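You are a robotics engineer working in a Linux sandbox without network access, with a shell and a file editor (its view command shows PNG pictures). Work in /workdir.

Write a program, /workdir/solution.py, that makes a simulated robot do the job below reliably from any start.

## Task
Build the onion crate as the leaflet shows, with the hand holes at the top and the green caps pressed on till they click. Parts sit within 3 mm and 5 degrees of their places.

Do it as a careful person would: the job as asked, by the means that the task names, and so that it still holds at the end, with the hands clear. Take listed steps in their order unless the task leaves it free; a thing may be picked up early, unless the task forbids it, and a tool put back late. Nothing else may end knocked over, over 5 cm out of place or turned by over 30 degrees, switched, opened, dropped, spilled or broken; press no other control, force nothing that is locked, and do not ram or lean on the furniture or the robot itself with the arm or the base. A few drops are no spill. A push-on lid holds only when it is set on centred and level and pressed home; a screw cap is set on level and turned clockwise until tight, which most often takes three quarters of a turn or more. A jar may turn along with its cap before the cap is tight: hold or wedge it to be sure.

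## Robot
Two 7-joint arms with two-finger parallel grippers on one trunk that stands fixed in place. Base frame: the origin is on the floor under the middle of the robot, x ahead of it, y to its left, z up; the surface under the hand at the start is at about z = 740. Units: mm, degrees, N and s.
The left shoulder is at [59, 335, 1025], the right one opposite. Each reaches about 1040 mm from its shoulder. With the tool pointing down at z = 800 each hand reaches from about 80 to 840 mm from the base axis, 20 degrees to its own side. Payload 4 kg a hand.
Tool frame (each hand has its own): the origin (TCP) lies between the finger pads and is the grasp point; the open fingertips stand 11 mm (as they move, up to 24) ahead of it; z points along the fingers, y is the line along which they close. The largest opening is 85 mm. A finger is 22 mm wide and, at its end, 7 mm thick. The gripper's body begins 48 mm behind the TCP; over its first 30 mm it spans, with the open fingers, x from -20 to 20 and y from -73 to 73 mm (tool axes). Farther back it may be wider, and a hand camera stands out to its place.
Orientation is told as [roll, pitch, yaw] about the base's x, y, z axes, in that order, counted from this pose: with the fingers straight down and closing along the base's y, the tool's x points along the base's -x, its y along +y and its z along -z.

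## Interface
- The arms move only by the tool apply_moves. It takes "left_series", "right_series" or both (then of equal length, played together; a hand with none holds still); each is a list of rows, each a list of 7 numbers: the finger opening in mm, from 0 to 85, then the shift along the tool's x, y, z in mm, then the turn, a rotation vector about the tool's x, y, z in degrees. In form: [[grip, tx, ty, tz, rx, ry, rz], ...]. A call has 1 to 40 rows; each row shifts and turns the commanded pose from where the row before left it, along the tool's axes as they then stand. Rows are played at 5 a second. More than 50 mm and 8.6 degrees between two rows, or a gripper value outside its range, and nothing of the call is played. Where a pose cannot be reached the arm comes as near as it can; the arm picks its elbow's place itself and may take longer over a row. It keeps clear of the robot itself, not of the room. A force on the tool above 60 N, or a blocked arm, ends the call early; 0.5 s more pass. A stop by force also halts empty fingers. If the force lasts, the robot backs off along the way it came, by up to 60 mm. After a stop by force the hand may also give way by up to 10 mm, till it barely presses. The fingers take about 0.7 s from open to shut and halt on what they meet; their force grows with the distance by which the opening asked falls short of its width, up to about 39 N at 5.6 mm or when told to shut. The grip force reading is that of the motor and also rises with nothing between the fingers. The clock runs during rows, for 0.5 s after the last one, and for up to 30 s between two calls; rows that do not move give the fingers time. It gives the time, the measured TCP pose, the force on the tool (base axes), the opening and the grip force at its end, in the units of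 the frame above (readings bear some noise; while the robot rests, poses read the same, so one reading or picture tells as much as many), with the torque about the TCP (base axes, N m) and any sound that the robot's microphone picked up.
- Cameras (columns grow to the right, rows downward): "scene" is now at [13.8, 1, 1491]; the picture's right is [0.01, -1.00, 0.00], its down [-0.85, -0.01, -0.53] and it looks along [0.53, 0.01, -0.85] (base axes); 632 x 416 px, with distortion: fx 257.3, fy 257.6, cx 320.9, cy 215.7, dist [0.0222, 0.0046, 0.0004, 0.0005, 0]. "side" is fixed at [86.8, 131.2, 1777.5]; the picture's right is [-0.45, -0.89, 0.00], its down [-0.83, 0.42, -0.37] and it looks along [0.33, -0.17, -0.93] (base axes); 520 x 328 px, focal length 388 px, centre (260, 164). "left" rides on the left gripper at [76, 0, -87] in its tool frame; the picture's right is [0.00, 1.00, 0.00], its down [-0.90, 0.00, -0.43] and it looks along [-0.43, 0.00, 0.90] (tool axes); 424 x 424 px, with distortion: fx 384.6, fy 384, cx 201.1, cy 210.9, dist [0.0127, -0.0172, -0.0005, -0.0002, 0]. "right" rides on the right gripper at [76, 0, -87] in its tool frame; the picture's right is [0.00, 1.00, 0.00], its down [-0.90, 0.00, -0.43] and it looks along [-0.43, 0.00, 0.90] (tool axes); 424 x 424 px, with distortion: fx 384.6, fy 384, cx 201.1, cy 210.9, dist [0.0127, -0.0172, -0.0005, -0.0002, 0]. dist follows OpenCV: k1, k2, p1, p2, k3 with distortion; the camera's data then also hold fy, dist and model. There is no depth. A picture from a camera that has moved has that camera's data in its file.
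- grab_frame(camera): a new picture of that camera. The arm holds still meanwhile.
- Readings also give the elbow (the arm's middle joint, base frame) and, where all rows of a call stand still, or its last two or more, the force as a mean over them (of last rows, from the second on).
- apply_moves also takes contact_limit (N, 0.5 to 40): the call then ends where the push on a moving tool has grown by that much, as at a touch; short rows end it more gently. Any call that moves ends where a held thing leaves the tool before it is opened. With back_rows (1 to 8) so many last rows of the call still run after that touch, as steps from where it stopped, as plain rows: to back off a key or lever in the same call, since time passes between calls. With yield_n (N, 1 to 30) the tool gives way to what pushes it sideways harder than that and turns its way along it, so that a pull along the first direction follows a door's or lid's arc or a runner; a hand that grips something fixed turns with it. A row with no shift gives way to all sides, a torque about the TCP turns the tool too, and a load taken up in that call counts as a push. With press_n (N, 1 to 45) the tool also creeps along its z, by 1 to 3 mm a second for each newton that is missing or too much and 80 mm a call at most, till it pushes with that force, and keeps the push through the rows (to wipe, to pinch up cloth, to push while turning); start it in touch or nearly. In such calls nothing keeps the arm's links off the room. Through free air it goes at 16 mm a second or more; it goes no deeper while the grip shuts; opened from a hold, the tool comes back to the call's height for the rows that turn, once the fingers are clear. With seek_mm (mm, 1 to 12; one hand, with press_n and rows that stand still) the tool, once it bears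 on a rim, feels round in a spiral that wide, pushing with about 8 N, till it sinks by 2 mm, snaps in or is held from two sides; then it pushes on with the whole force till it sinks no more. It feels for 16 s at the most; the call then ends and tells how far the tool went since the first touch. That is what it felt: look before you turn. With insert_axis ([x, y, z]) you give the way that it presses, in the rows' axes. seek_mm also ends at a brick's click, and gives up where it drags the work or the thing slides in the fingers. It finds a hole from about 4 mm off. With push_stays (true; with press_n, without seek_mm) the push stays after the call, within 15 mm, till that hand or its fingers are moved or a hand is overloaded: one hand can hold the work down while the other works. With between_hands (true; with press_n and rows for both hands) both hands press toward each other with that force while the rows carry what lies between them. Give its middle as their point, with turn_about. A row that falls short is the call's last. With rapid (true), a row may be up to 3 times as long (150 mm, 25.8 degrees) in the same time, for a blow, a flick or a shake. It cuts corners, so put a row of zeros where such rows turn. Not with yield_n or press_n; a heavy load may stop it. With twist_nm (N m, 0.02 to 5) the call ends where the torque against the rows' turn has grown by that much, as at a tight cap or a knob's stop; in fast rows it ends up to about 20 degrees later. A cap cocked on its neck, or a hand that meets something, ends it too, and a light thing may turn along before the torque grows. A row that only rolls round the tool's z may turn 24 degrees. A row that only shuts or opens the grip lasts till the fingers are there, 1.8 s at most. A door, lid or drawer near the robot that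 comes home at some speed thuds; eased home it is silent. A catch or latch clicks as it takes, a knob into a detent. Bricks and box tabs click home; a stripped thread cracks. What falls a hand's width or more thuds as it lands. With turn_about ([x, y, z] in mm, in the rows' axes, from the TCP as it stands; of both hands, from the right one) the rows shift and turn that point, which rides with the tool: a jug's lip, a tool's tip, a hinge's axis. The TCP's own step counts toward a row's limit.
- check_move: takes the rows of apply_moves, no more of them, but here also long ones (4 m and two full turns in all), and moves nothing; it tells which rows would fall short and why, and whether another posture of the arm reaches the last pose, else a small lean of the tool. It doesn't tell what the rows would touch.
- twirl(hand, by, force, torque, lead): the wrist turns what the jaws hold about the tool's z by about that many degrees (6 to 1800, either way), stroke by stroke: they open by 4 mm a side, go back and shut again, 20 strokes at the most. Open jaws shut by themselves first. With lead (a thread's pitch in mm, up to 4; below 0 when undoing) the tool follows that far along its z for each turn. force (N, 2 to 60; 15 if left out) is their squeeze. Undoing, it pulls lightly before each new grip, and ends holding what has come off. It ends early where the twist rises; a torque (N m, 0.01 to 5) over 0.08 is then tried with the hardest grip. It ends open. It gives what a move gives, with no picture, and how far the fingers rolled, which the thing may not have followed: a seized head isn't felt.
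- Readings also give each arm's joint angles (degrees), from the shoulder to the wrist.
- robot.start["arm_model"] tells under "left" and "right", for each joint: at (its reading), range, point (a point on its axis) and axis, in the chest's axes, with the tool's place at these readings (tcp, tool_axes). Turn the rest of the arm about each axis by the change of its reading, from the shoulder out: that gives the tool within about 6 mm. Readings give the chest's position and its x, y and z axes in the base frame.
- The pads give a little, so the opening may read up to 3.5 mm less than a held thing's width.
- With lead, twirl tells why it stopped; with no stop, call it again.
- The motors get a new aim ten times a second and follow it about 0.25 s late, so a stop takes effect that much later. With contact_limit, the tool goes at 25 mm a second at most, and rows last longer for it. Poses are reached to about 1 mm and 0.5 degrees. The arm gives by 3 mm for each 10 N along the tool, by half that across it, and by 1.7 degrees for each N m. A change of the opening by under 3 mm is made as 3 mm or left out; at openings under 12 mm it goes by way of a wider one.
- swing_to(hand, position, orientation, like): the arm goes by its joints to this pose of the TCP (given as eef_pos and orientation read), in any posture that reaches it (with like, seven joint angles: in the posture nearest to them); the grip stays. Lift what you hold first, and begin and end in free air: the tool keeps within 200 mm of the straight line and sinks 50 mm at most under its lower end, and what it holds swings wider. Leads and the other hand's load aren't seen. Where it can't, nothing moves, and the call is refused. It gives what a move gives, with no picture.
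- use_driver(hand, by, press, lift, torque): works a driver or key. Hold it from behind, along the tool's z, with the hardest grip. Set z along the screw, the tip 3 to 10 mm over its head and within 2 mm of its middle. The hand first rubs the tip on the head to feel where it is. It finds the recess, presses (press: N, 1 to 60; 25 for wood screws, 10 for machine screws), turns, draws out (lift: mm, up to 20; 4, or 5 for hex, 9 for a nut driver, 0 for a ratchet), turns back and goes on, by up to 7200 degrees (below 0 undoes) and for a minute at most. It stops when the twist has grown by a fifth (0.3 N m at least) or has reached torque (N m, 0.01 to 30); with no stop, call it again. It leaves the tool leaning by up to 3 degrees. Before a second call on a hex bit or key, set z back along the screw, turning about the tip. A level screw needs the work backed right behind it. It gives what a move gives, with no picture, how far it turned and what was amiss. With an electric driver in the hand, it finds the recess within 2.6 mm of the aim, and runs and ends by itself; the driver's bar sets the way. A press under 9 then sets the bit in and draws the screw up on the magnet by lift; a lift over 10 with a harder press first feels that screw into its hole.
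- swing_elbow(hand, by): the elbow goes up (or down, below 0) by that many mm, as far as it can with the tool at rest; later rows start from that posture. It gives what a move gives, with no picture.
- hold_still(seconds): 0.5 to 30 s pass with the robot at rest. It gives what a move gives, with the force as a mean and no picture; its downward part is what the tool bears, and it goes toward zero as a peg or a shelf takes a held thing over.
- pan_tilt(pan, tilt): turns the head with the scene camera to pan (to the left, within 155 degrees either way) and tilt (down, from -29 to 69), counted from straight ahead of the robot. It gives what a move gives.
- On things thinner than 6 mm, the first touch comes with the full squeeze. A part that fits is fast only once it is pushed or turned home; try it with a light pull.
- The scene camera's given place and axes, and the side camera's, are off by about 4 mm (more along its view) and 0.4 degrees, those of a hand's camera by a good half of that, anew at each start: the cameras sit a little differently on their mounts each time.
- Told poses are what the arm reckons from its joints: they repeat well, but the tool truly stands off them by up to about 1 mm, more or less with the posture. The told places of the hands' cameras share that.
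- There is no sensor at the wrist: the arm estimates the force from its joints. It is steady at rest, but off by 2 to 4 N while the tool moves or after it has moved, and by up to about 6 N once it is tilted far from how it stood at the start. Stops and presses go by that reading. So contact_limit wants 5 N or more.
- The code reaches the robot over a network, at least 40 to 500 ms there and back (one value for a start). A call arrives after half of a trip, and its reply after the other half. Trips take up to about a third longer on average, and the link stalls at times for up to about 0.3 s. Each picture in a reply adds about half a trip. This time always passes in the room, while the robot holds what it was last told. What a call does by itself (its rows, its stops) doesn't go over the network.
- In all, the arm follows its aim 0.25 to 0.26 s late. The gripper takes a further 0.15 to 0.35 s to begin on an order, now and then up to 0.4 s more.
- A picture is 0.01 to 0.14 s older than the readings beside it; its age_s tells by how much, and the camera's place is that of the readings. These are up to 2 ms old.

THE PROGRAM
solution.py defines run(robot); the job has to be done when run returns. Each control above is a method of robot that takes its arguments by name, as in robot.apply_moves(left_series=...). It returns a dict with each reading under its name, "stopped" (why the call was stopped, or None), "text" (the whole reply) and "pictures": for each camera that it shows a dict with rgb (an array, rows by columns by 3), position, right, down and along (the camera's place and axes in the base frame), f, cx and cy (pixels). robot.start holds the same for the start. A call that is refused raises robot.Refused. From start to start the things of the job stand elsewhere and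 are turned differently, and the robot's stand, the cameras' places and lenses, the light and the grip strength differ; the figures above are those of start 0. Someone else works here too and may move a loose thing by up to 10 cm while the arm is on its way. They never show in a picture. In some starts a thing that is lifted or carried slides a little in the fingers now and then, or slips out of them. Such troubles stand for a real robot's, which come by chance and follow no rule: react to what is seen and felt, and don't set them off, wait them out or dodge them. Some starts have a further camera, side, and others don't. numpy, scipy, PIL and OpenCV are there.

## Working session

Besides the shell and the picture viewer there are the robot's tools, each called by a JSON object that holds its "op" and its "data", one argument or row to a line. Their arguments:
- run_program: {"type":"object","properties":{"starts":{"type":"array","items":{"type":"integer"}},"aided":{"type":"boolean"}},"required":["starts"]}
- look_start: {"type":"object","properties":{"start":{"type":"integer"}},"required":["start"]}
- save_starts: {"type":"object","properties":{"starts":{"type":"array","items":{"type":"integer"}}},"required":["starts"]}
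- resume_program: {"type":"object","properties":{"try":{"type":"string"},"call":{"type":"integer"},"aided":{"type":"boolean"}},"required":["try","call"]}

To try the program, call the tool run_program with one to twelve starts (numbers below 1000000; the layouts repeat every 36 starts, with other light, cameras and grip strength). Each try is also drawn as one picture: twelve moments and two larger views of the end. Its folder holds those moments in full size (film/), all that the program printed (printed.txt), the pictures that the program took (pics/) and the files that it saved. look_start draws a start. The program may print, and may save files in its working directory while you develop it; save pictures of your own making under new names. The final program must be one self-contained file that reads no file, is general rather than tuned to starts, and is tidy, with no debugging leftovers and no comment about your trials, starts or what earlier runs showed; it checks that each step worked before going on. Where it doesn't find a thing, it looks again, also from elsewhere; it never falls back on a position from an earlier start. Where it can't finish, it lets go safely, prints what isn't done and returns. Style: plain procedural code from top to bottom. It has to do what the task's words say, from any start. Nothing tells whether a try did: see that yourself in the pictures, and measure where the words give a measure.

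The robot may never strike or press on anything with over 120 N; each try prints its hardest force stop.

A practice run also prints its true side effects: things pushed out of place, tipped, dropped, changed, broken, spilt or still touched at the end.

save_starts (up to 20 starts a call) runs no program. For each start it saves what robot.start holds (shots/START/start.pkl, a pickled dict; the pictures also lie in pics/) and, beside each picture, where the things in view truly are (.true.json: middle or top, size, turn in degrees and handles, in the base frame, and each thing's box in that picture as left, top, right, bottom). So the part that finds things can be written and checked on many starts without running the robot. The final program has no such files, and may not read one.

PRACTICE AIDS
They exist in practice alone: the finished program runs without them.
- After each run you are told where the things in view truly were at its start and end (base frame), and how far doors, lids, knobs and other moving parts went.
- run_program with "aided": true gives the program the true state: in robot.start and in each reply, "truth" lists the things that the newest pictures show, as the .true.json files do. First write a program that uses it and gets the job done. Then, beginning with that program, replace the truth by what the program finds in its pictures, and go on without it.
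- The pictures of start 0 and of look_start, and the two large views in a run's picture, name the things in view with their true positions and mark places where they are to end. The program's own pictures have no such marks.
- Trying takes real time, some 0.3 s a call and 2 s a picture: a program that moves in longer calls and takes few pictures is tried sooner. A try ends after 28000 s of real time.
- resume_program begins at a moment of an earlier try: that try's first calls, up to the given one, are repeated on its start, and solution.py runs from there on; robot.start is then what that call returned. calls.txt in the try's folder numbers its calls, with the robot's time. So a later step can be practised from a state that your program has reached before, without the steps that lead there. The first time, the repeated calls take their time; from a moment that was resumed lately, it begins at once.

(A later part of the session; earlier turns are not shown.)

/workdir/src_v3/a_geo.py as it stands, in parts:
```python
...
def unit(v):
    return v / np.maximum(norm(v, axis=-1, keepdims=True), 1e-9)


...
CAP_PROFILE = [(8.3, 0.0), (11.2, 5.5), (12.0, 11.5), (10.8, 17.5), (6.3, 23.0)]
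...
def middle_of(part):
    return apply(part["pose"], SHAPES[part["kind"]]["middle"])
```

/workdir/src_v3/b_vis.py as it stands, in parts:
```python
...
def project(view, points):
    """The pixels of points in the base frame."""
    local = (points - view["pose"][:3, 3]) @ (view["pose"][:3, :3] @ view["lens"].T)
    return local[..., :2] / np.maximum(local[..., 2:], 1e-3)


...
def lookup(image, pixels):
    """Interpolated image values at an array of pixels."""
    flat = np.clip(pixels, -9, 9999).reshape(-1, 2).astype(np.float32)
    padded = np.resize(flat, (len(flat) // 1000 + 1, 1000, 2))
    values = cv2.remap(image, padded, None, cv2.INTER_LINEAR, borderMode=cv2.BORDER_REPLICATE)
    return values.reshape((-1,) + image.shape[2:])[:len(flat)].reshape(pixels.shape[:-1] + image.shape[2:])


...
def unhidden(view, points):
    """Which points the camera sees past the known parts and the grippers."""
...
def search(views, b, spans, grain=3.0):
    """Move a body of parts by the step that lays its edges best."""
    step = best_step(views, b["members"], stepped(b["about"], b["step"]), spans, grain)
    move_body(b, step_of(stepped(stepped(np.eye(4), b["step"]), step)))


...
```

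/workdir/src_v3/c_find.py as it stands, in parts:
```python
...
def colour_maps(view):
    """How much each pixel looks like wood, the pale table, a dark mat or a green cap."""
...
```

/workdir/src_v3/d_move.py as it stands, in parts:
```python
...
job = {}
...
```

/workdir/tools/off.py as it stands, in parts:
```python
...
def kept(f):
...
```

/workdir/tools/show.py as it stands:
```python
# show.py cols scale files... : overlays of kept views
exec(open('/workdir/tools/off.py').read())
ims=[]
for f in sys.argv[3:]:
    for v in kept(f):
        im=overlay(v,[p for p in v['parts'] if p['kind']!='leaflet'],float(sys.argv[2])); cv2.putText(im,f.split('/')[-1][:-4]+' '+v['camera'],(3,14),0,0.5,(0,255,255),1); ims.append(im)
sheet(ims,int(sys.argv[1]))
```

View /workdir/view/a.png

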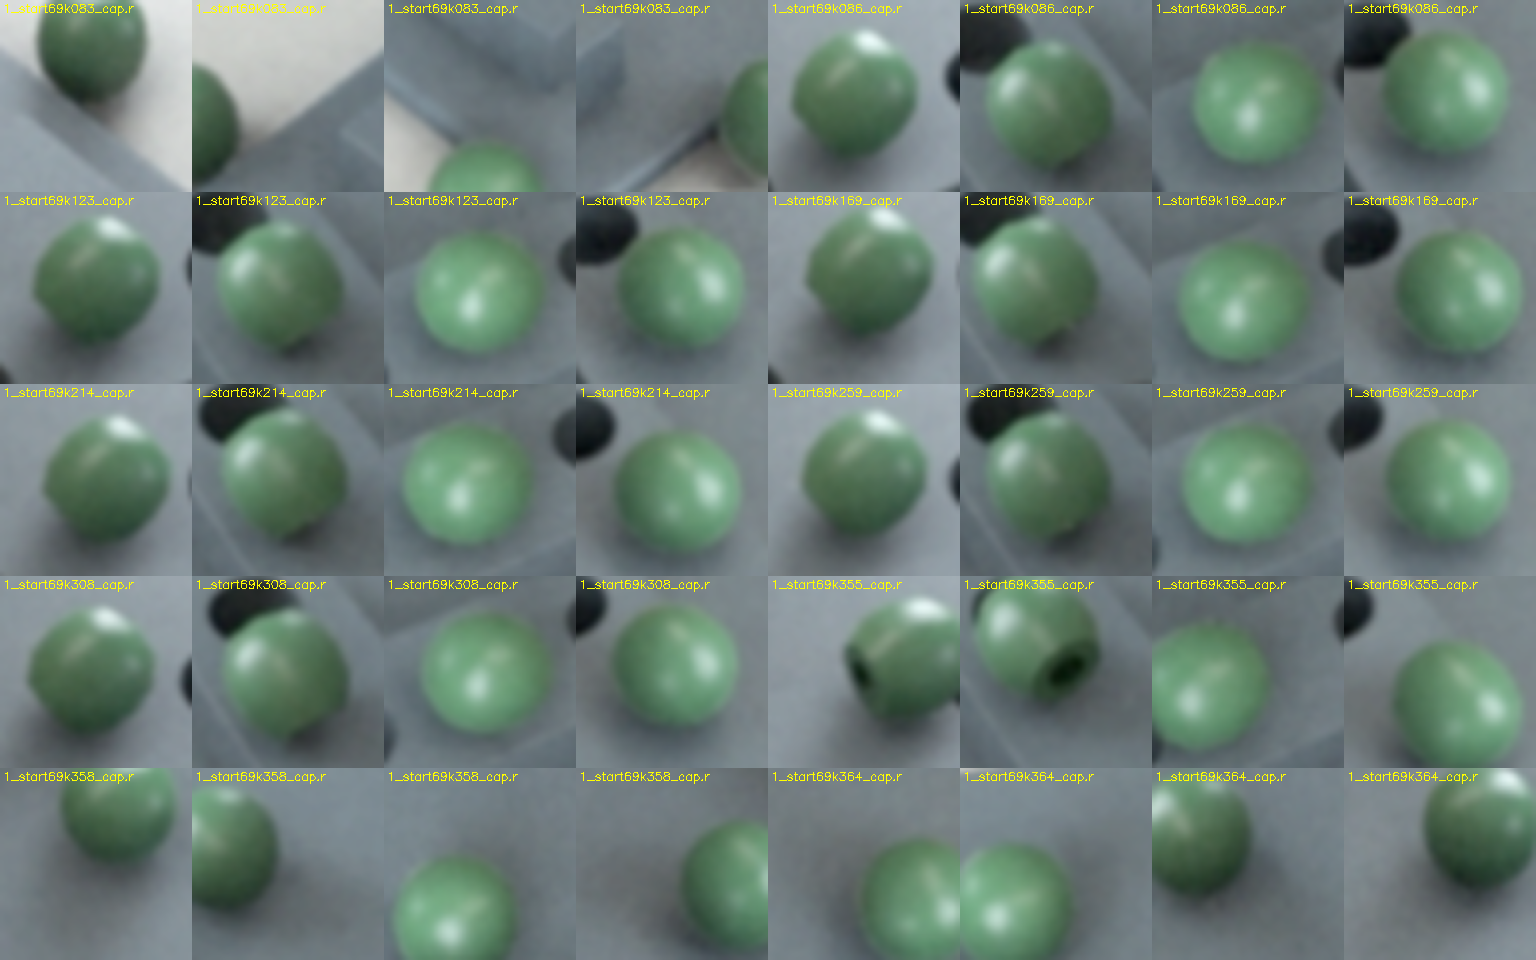

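```bash
cd /workdir; awk '$1>2290 && $1<2345' runs/021_start69/log.txt | sed 's/(array.*//' | cut -c1-170; awk '$1>2490 && $1<2560' runs/021_start69/log.txt | sed 's/(array.*//' | cut -c1-170; ls runs/021_start69/ | grep -E "k(36[4-9]|41[0-9]|420)" | tr '\n' ' '
```

```text
2297.5 take cap [-0.02 -0.14 -0.   -0.    0.    0.  ] found 0.87 39 lag [ 2.38 -2.46  2.87] None
2300.4    resync right [ 1.97 -3.89  2.81  1.1   0.49 -0.36]
2304.5 gripped True 24.1 [2.1, -0.6, 0.7]
2304.5    in fingers [-1.86  2.7  -2.17 -0.97 -0.53  0.11] 0.42
2309.9   crate [-0.52 -0.29  0.05] 0.77 3 174 [-0.48  1.28  1.14]
2309.9   held [-0.02  0.7  -0.83  0.    0.   -0.  ] f 0.46 49 None
2309.9   off [ 1.2   0.1  32.61  0.29 -0.12  0.03] 1.2
2314.1   crate [-0.08 -0.43  0.16] 0.78 3 176 [-0.54  0.88  1.19]
2314.1   held [-0.02  0.36  0.43 -0.    0.   -0.  ] f 0.39 47 None
2314.1   off [ 0.34  0.04  0.21 -0.27 -0.2  -0.1 ] 0.34
2317.5   push 17.85 7 stopped [ 0.5  0.1 -6.3] [0.1, -0.7, 0.8]
2317.5 down short 9.21
2317.5   crate [-0.24 -0.11 -0.01] 0.77 3 172 [-0.79  0.75  1.18]
2317.5   held [ 0.   -0.92 -1.17 -0.    0.   -0.  ] f 0.32 44 None
2317.5 then 1.55 8.23 [ 0.64  1.37  8.23 -0.29 -0.19 -0.1 ]
2319.4   crate [ 0.39  0.34 -0.01] 0.75 3 175 [-0.42  1.1   1.19]
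2319.4   held [ 0.01  1.06  1.44  0.   -0.    0.  ] f 0.41 47 None
2319.4   off [ 1.84 -0.01  3.19 -0.22 -0.19 -0.07] 1.84
2322.6   crate [-0.14 -0.04 -0.03] 0.77 3 175 [-0.58  1.05  1.2 ]
2322.6   held [-0.01 -0.32 -0.62 -0.    0.   -0.  ] f 0.4 47 None
2322.6   off [ 1.14 -0.11  0.41 -0.26  0.34 -0.07] 1.21
2325.7   crate [ 0.21 -0.08 -0.01] 0.76 3 172 [-0.38  0.95  1.12]
2325.7   held [ 0.04 -0.65  1.01 -0.   -0.    0.  ] f 0.26 41 None
2325.7   off [ 0.49  0.76  1.56  0.23 -0.14 -0.08] 0.91
2328.8   push 19.19 7 stopped [ 0.3  0.5 -7.1] [1.8, 1.9, 0.2]
2328.8 down short 9.76
2328.8   crate [-0.07  0.02 -0.02] 0.75 3 169 [-0.36  1.02  1.19]
2328.8   held [-0.03  0.61 -1.35  0.    0.   -0.  ] f 0.24 40 None
2328.8 then 1.46 8.62 [-1.36  0.52  8.62  0.24 -0.13 -0.04]
2330.8   crate [-0.35 -0.06  0.02] 0.76 3 172 [-0.82  0.96  1.2 ]
2330.8   held [-0.    0.17  0.12  0.    0.   -0.  ] f 0.48 48 None
2330.8   off [-2.48  0.06  1.47  0.22 -0.18 -0.06] 2.51
2333.9   crate [ 0.38  0.28 -0.02] 0.77 3 176 [-0.43  1.22  1.2 ]
2333.9   held [ 0.03 -1.06  0.04 -0.   -0.    0.  ] f 0.25 41 None
2333.9   off [-0.61  0.93  0.1  -0.35  0.28 -0.01] 1.14
2337.1   crate [ 0.13 -0.18 -0.02] 0.77 3 174 [-0.32  1.05  1.22]
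2337.1   held [-0.02  0.98 -0.16  0.    0.   -0.  ] f 0.4 47 None
2337.1   off [-0.37 -0.95  0.21  0.17 -0.19  0.03] 1.06
2340.2   crate [-0.05 -0.12  0.04] 0.76 3 175 [-0.36  0.96  1.22]
2340.2   held [ 0.01 -0.38  0.29 -0.   -0.    0.  ] f 0.33 47 None
2340.2   off [ 0.65  0.08  0.83  0.18 -0.18 -0.02] 0.65
2343.1   push 18.47 7 stopped [ 0.8  0.1 -7.3] [-1.2, -0.4, 3.7]
2343.1 down short 8.83
2343.1   crate [ 0.1  -0.   -0.03] 0.79 3 171 [-0.26  0.97  1.2 ]
2343.1   held [-0.   -0.51 -0.69 -0.    0.   -0.  ] f 0.23 40 None
2343.1 then 2.2 8.02 [ 1.54  1.57  8.02  0.17 -0.19  0.06]
2490.6   crate [-0.07  0.18  0.03] 0.77 3 274 [-1.01  1.15  1.59]
2490.6   held [-0.01 -1.29  0.89 -0.   -0.   -0.  ] f 0.37 45 None
2490.6   off [-0.28  1.08  1.31  0.13  0.13 -0.17] 1.12
2493.9   crate [ 0.3  -0.05  0.05] 0.76 3 274 [-0.75  1.09  1.64]
2493.9   held [-0.03  0.12 -0.77  0.    0.   -0.  ] f 0.45 46 None
2493.9   off [ 0.35  0.   -0.03 -0.29 -0.16 -0.18] 0.35
2497.1   push 17.6 7 stopped [ 0.7  0.6 -6.9] [0.6, 0.4, 1.2]
2497.1 down short 8.37
2497.1   crate [-0.38 -0.17  0.03] 0.78 3 289 [-0.97  1.02  1.48]
2497.1   held [ 0.01  0.04  1.09  0.   -0.    0.  ] f 0.33 45 None
2497.1 then 2.36 9.75 [ 2.27  0.64  9.75 -0.28 -0.17 -0.21]
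2499.0 SETBACK the cap would not go in
2506.4    resync left [-1.   4.5 -5.1  0.3 -0.4 -0.4]
2516.8   push 175.89 7 stopped [   0.5    0.5 -172.6] [1.1, -1.0, 1.6]
2528.7 board [-0.47 -1.36 -0.    0.   -0.    0.42] 0.61 0.0 [540.63  61.52 758.    -0.     0.   -93.74]
2531.1 board [ 0.25 -1.65 -0.    0.   -0.    0.19] 0.83 33.74 [540.28  60.81 758.    -0.     0.   -93.97]
2533.6 board [-0.82 -0.46 -0.    0.   -0.   -0.13] 0.54 0.0 [539.87  61.66 758.    -0.     0.   -94.1 ]
2536.3 board [-0.39  0.07 -0.    0.    0.   -0.14] 0.86 0.0 [540.38  61.2  758.    -0.     0.   -94.11]
2539.0 board [-0.49 -0.61 -0.    0.   -0.    0.02] 0.55 0.0 [539.8   61.73 758.    -0.     0.   -94.09]
2539.0 SETBACK the crate was not found
2547.5 board [ 0.    0.3  -0.    0.   -0.    0.36] 0.64 0.0 [540.67  61.17 758.    -0.     0.   -93.75]
2554.7    view right 315 16 116
2559.0    view right 225 2 18
k364_cap.pkl k365_take_cap.pkl k366_gripped_cap.pkl k367_held_cap.pkl k368_held_cap.pkl k369_held_cap.pkl k410_held_cap.pkl k411_held_cap.pkl k412_held_cap.pkl k413_held_cap.pkl k414_held_cap.pkl k415_board.pkl k416_board.pkl k417_board.pkl k418_board.pkl k419_board.pkl k420_board.pkl 
```

```bash
cd /workdir; python3 tools/show.py 4 1.1 runs/021_start69/k365*.pkl runs/021_start69/k366*.pkl runs/021_start69/k368*.pkl runs/021_start69/k41[5679]_board.pkl
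```

```text
(no output)
```

View /workdir/view/a.png

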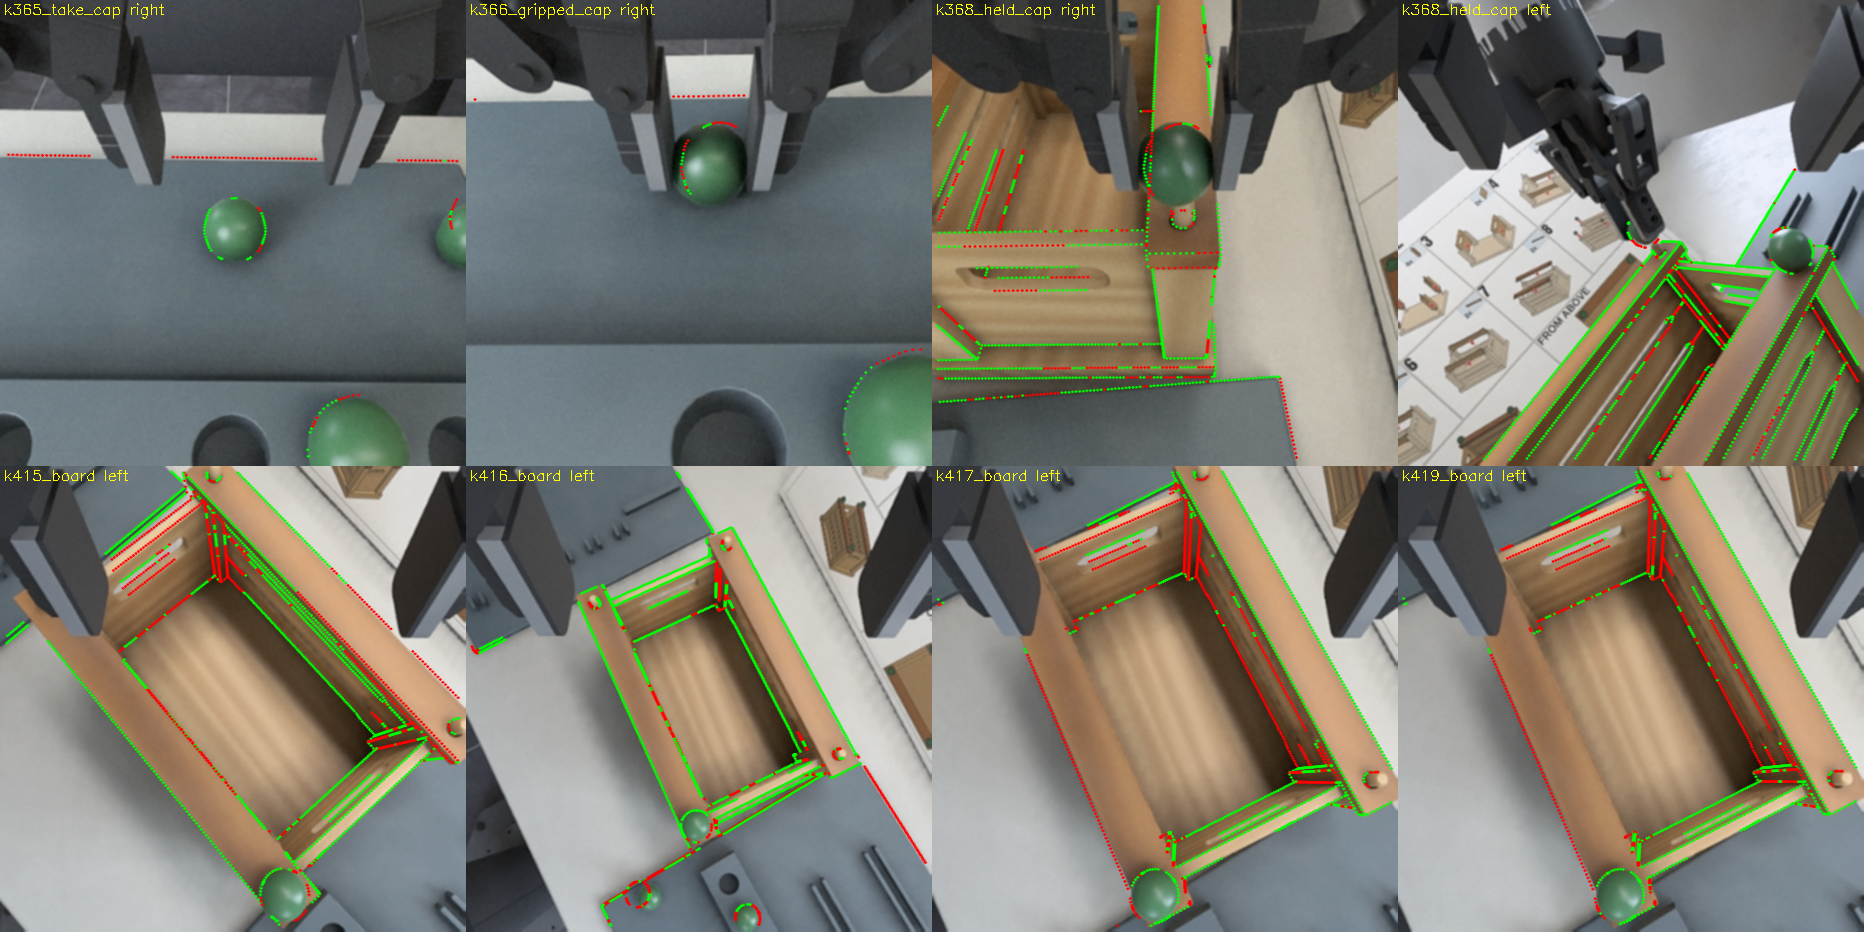

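```bash
cd /workdir; cat > tools/t_capaxis.py <<'E'
exec(open('/workdir/tools/off.py').read())
import re
def log(*a): pass
def outline_of(view, middle):
    """How far a cap reaches from its middle in 36 directions across the line of sight."""
    sight = unit(middle - view["pose"][:3, 3])
    angles = np.arange(36) * np.pi / 18
    ways = np.c_[np.cos(angles), np.sin(angles)] @ np.linalg.svd(sight[None])[2][1:]
    radii = np.arange(8, 17, 0.2)
    points = middle + radii[:, None, None] * ways
    px = project(view, points)
    rgb = lookup(view["image"], px)
    if MODE==0: green = lookup(np.float32(colour_maps(view)["green"]), px)
    else: green = rgb[...,1]-(rgb[...,0]+rgb[...,2])/2
    inside, outside = green[:8].mean(0), green[-8:].mean(0)
    share = np.clip((green - outside) / np.maximum(inside - outside, 1e-3), 0, 1)
    return ways, radii[0] + 0.2 * share.sum(0), unhidden(view, points[-1]) & (inside-outside>0.015)
def model_radii(axes, sight, ways):
    n = np.arange(72) * np.pi / 36
    normals = np.c_[np.cos(n), np.sin(n)] @ np.linalg.svd(sight[None])[2][1:]
    along = axes @ normals.T
    h = np.max([r * np.sqrt(np.maximum(1 - along ** 2,0)) + (z - 11.5) * along for r, z in CAP_PROFILE], axis=0)
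    c = normals @ ways.T
    return (h[:, :, None] / np.maximum(c, 1e-3)).min(1)
TILTS=(0,62,82,101,129,180)
AX=np.array([(np.sin(t)*np.cos(a),np.sin(t)*np.sin(a),np.cos(t)) for t in np.radians(TILTS) for a in np.radians(range(0,360,10))])
def misfits(views, middle):
    total=0
    for v in views:
        ways, radii, ok = outline_of(v, middle)
        if ok.sum()<20: continue
        res = (radii - model_radii(AX, unit(middle - v["pose"][:3, 3]), ways))[:, ok]
        A = np.c_[ways[ok], np.ones(ok.sum())]
        res = res - res @ np.linalg.pinv(A).T @ A.T
        total = total + np.minimum(res ** 2,1).mean(1)
    return np.sqrt(total/len(views))
MODE=int(sys.argv[1])
for d in sorted(glob.glob('/workdir/runs/0[12][0189]_*')):
    if not glob.glob(d+'/log.txt'): continue
    lines=[l for l in open(d+'/log.txt') if re.match(r'\s*[\d.]+ cap \[',l) or '   green' in l]
    files=sorted(f for f in glob.glob(d+'/k*_cap.pkl') if re.search(r'k\d+_cap.pkl',f))
    res=[]
    for i,l in enumerate(lines):
        if 'green' in l: res.append(lines[i+1] if i+1<len(lines) and 'green' not in lines[i+1] else None)
    if len(res)!=len(files): print(d,len(res),len(files)); continue
    for f,l in zip(files,res):
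        if l is None: continue
        m=np.array([float(x) for x in re.search(r'\[(.*?)\]',l).group(1).split()]); tilt=float(l.split('tilt')[1].split()[0])
        vs=kept(f); job['leaflet']=None
        for v in vs: v['parts']=[p for p in v['parts'] if p['kind']!='cap' or norm(middle_of(p)-m)>45]
        e=misfits(vs,m).reshape(6,36)
        print(f.split('/')[-2],f.split('/')[-1][:4],'%4.0f'%tilt,e.min(1),'best',TILTS[e.min(1).argmin()],e.argmin()%36*10, 'ratio %.2f'%(e[0,0]/e[1:3].min()), '<<' if (e.min(1).argmin() in(0,5))!=(tilt in(0,180)) else '')
E
python3 tools/t_capaxis.py 1 > /tmp/ca1.txt; python3 tools/t_capaxis.py 0 > /tmp/ca0.txt; wc -l /tmp/ca?.txt; grep -c "<<" /tmp/ca?.txt; awk '$3!=0 || /<</' /tmp/ca1.txt; echo; awk '$3==0' /tmp/ca1.txt | grep -o "ratio.*" | sort -k2 -n | awk '{printf "%s ",$2}'; echo; awk '$3==0' /tmp/ca0.txt | grep -o "ratio.*" | sort -k2 -n | awk '{printf "%s ",$2}'
```

```text
   79 /tmp/ca0.txt
   79 /tmp/ca1.txt
  158 total
/tmp/ca0.txt:9
/tmp/ca1.txt:7
/workdir/runs/011_start25 0 2
/workdir/runs/011_start7 0 2
018_start7 k117  180 [0.42 0.63 0.53 0.58 0.63 0.24] best 180 210 ratio 0.78 
018_start7 k126  134 [0.63 0.47 0.6  0.58 0.39 0.61] best 129 260 ratio 1.32 
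018_start7 k128   83 [0.56 0.39 0.31 0.38 0.49 0.55] best 82 300 ratio 1.78 
020_start31 k104  125 [0.52 0.44 0.57 0.54 0.31 0.53] best 129 300 ratio 1.19 
020_start31 k106  161 [0.45 0.46 0.51 0.47 0.41 0.47] best 129 310 ratio 0.99 
020_start31 k108  110 [0.51 0.46 0.4  0.33 0.53 0.51] best 101 290 ratio 1.28 
020_start35 k114  130 [0.53 0.37 0.5  0.49 0.31 0.52] best 129 350 ratio 1.42 
020_start35 k116   92 [0.61 0.38 0.32 0.39 0.45 0.64] best 82 300 ratio 1.93 
020_start35 k125    0 [0.52 0.34 0.44 0.41 0.35 0.51] best 62 230 ratio 1.50 <<
020_start35 k127  135 [0.63 0.5  0.57 0.59 0.33 0.64] best 129 260 ratio 1.25 
020_start35 k129  117 [0.66 0.39 0.33 0.27 0.52 0.63] best 101 300 ratio 1.96 
021_start69 k083   85 [0.45 0.42 0.48 0.44 0.39 0.5 ] best 129 120 ratio 1.09 
021_start69 k086    0 [0.63 0.33 0.56 0.54 0.39 0.65] best 62 280 ratio 1.92 <<
021_start69 k123    0 [0.62 0.29 0.55 0.53 0.37 0.65] best 62 280 ratio 2.15 <<
021_start69 k169    0 [0.64 0.32 0.54 0.52 0.37 0.66] best 62 280 ratio 1.99 <<
021_start69 k214    0 [0.65 0.3  0.54 0.52 0.37 0.67] best 62 280 ratio 2.14 <<
021_start69 k259    0 [0.61 0.32 0.55 0.54 0.37 0.64] best 62 280 ratio 1.91 <<
021_start69 k308    0 [0.62 0.34 0.56 0.54 0.38 0.65] best 62 280 ratio 1.82 <<
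021_start69 k355  102 [0.69 0.51 0.41 0.44 0.54 0.7 ] best 82 270 ratio 1.66 

0.39 0.48 0.49 0.50 0.50 0.51 0.52 0.53 0.53 0.53 0.54 0.54 0.54 0.54 0.55 0.55 0.55 0.56 0.56 0.58 0.58 0.59 0.59 0.59 0.59 0.59 0.60 0.60 0.60 0.61 0.62 0.62 0.64 0.64 0.65 0.65 0.66 0.66 0.67 0.67 0.67 0.67 0.68 0.69 0.69 0.70 0.71 0.72 0.72 0.73 0.73 0.74 0.75 0.76 0.77 0.77 0.79 0.79 1.50 1.82 1.91 1.92 1.99 2.14 2.15 
0.48 0.49 0.50 0.50 0.51 0.51 0.53 0.54 0.54 0.54 0.55 0.56 0.57 0.57 0.57 0.57 0.58 0.58 0.58 0.58 0.59 0.59 0.60 0.60 0.60 0.61 0.62 0.62 0.62 0.62 0.62 0.62 0.62 0.62 0.63 0.63 0.64 0.64 0.65 0.66 0.67 0.67 0.69 0.69 0.69 0.71 0.71 0.72 0.73 0.73 0.74 0.75 0.77 0.79 0.81 0.82 0.84 1.02 1.23 1.65 1.72 1.75 1.80 1.81 1.90 
```

```bash
cd /workdir; ls; wc -l src/*.py; cat tools/build.sh; cat tools/sub.py
```

```text
__pycache__
pics
runs
shots
solution.py
src
src_v1
src_v2
src_v3
start0
tools
view
   252 src/a_geo.py
   305 src/b_vis.py
   119 src/c_find.py
   304 src/d_move.py
    80 src/dev.py
   125 src/e_job.py
   203 src/f_take.py
   250 src/g_put.py
   251 src/h_more.py
   161 src/i_lost.py
   155 src/z_run.py
  2205 total
#!/bin/bash
# build.sh [final]
cd /workdir
if [ "$1" = final ]; then cat src/[a-z]_*.py | grep -v '#DEV' > solution.py; else cat src/[a-z]_*.py src/dev.py $2 > solution.py; fi
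python3 -m py_compile solution.py && wc -l solution.py
def sub(p, pairs):
    p='/workdir/src/'+p; s=open(p).read()
    for a,b in pairs:
        if isinstance(a,tuple):
            i=s.index(a[0]); j=s.index(a[1],i) if a[1] else len(s); s=s[:i]+b+s[j:]
        else:
            assert a in s,(p,a); s=s.replace(a,b)
    open(p,'w').write(s)
```

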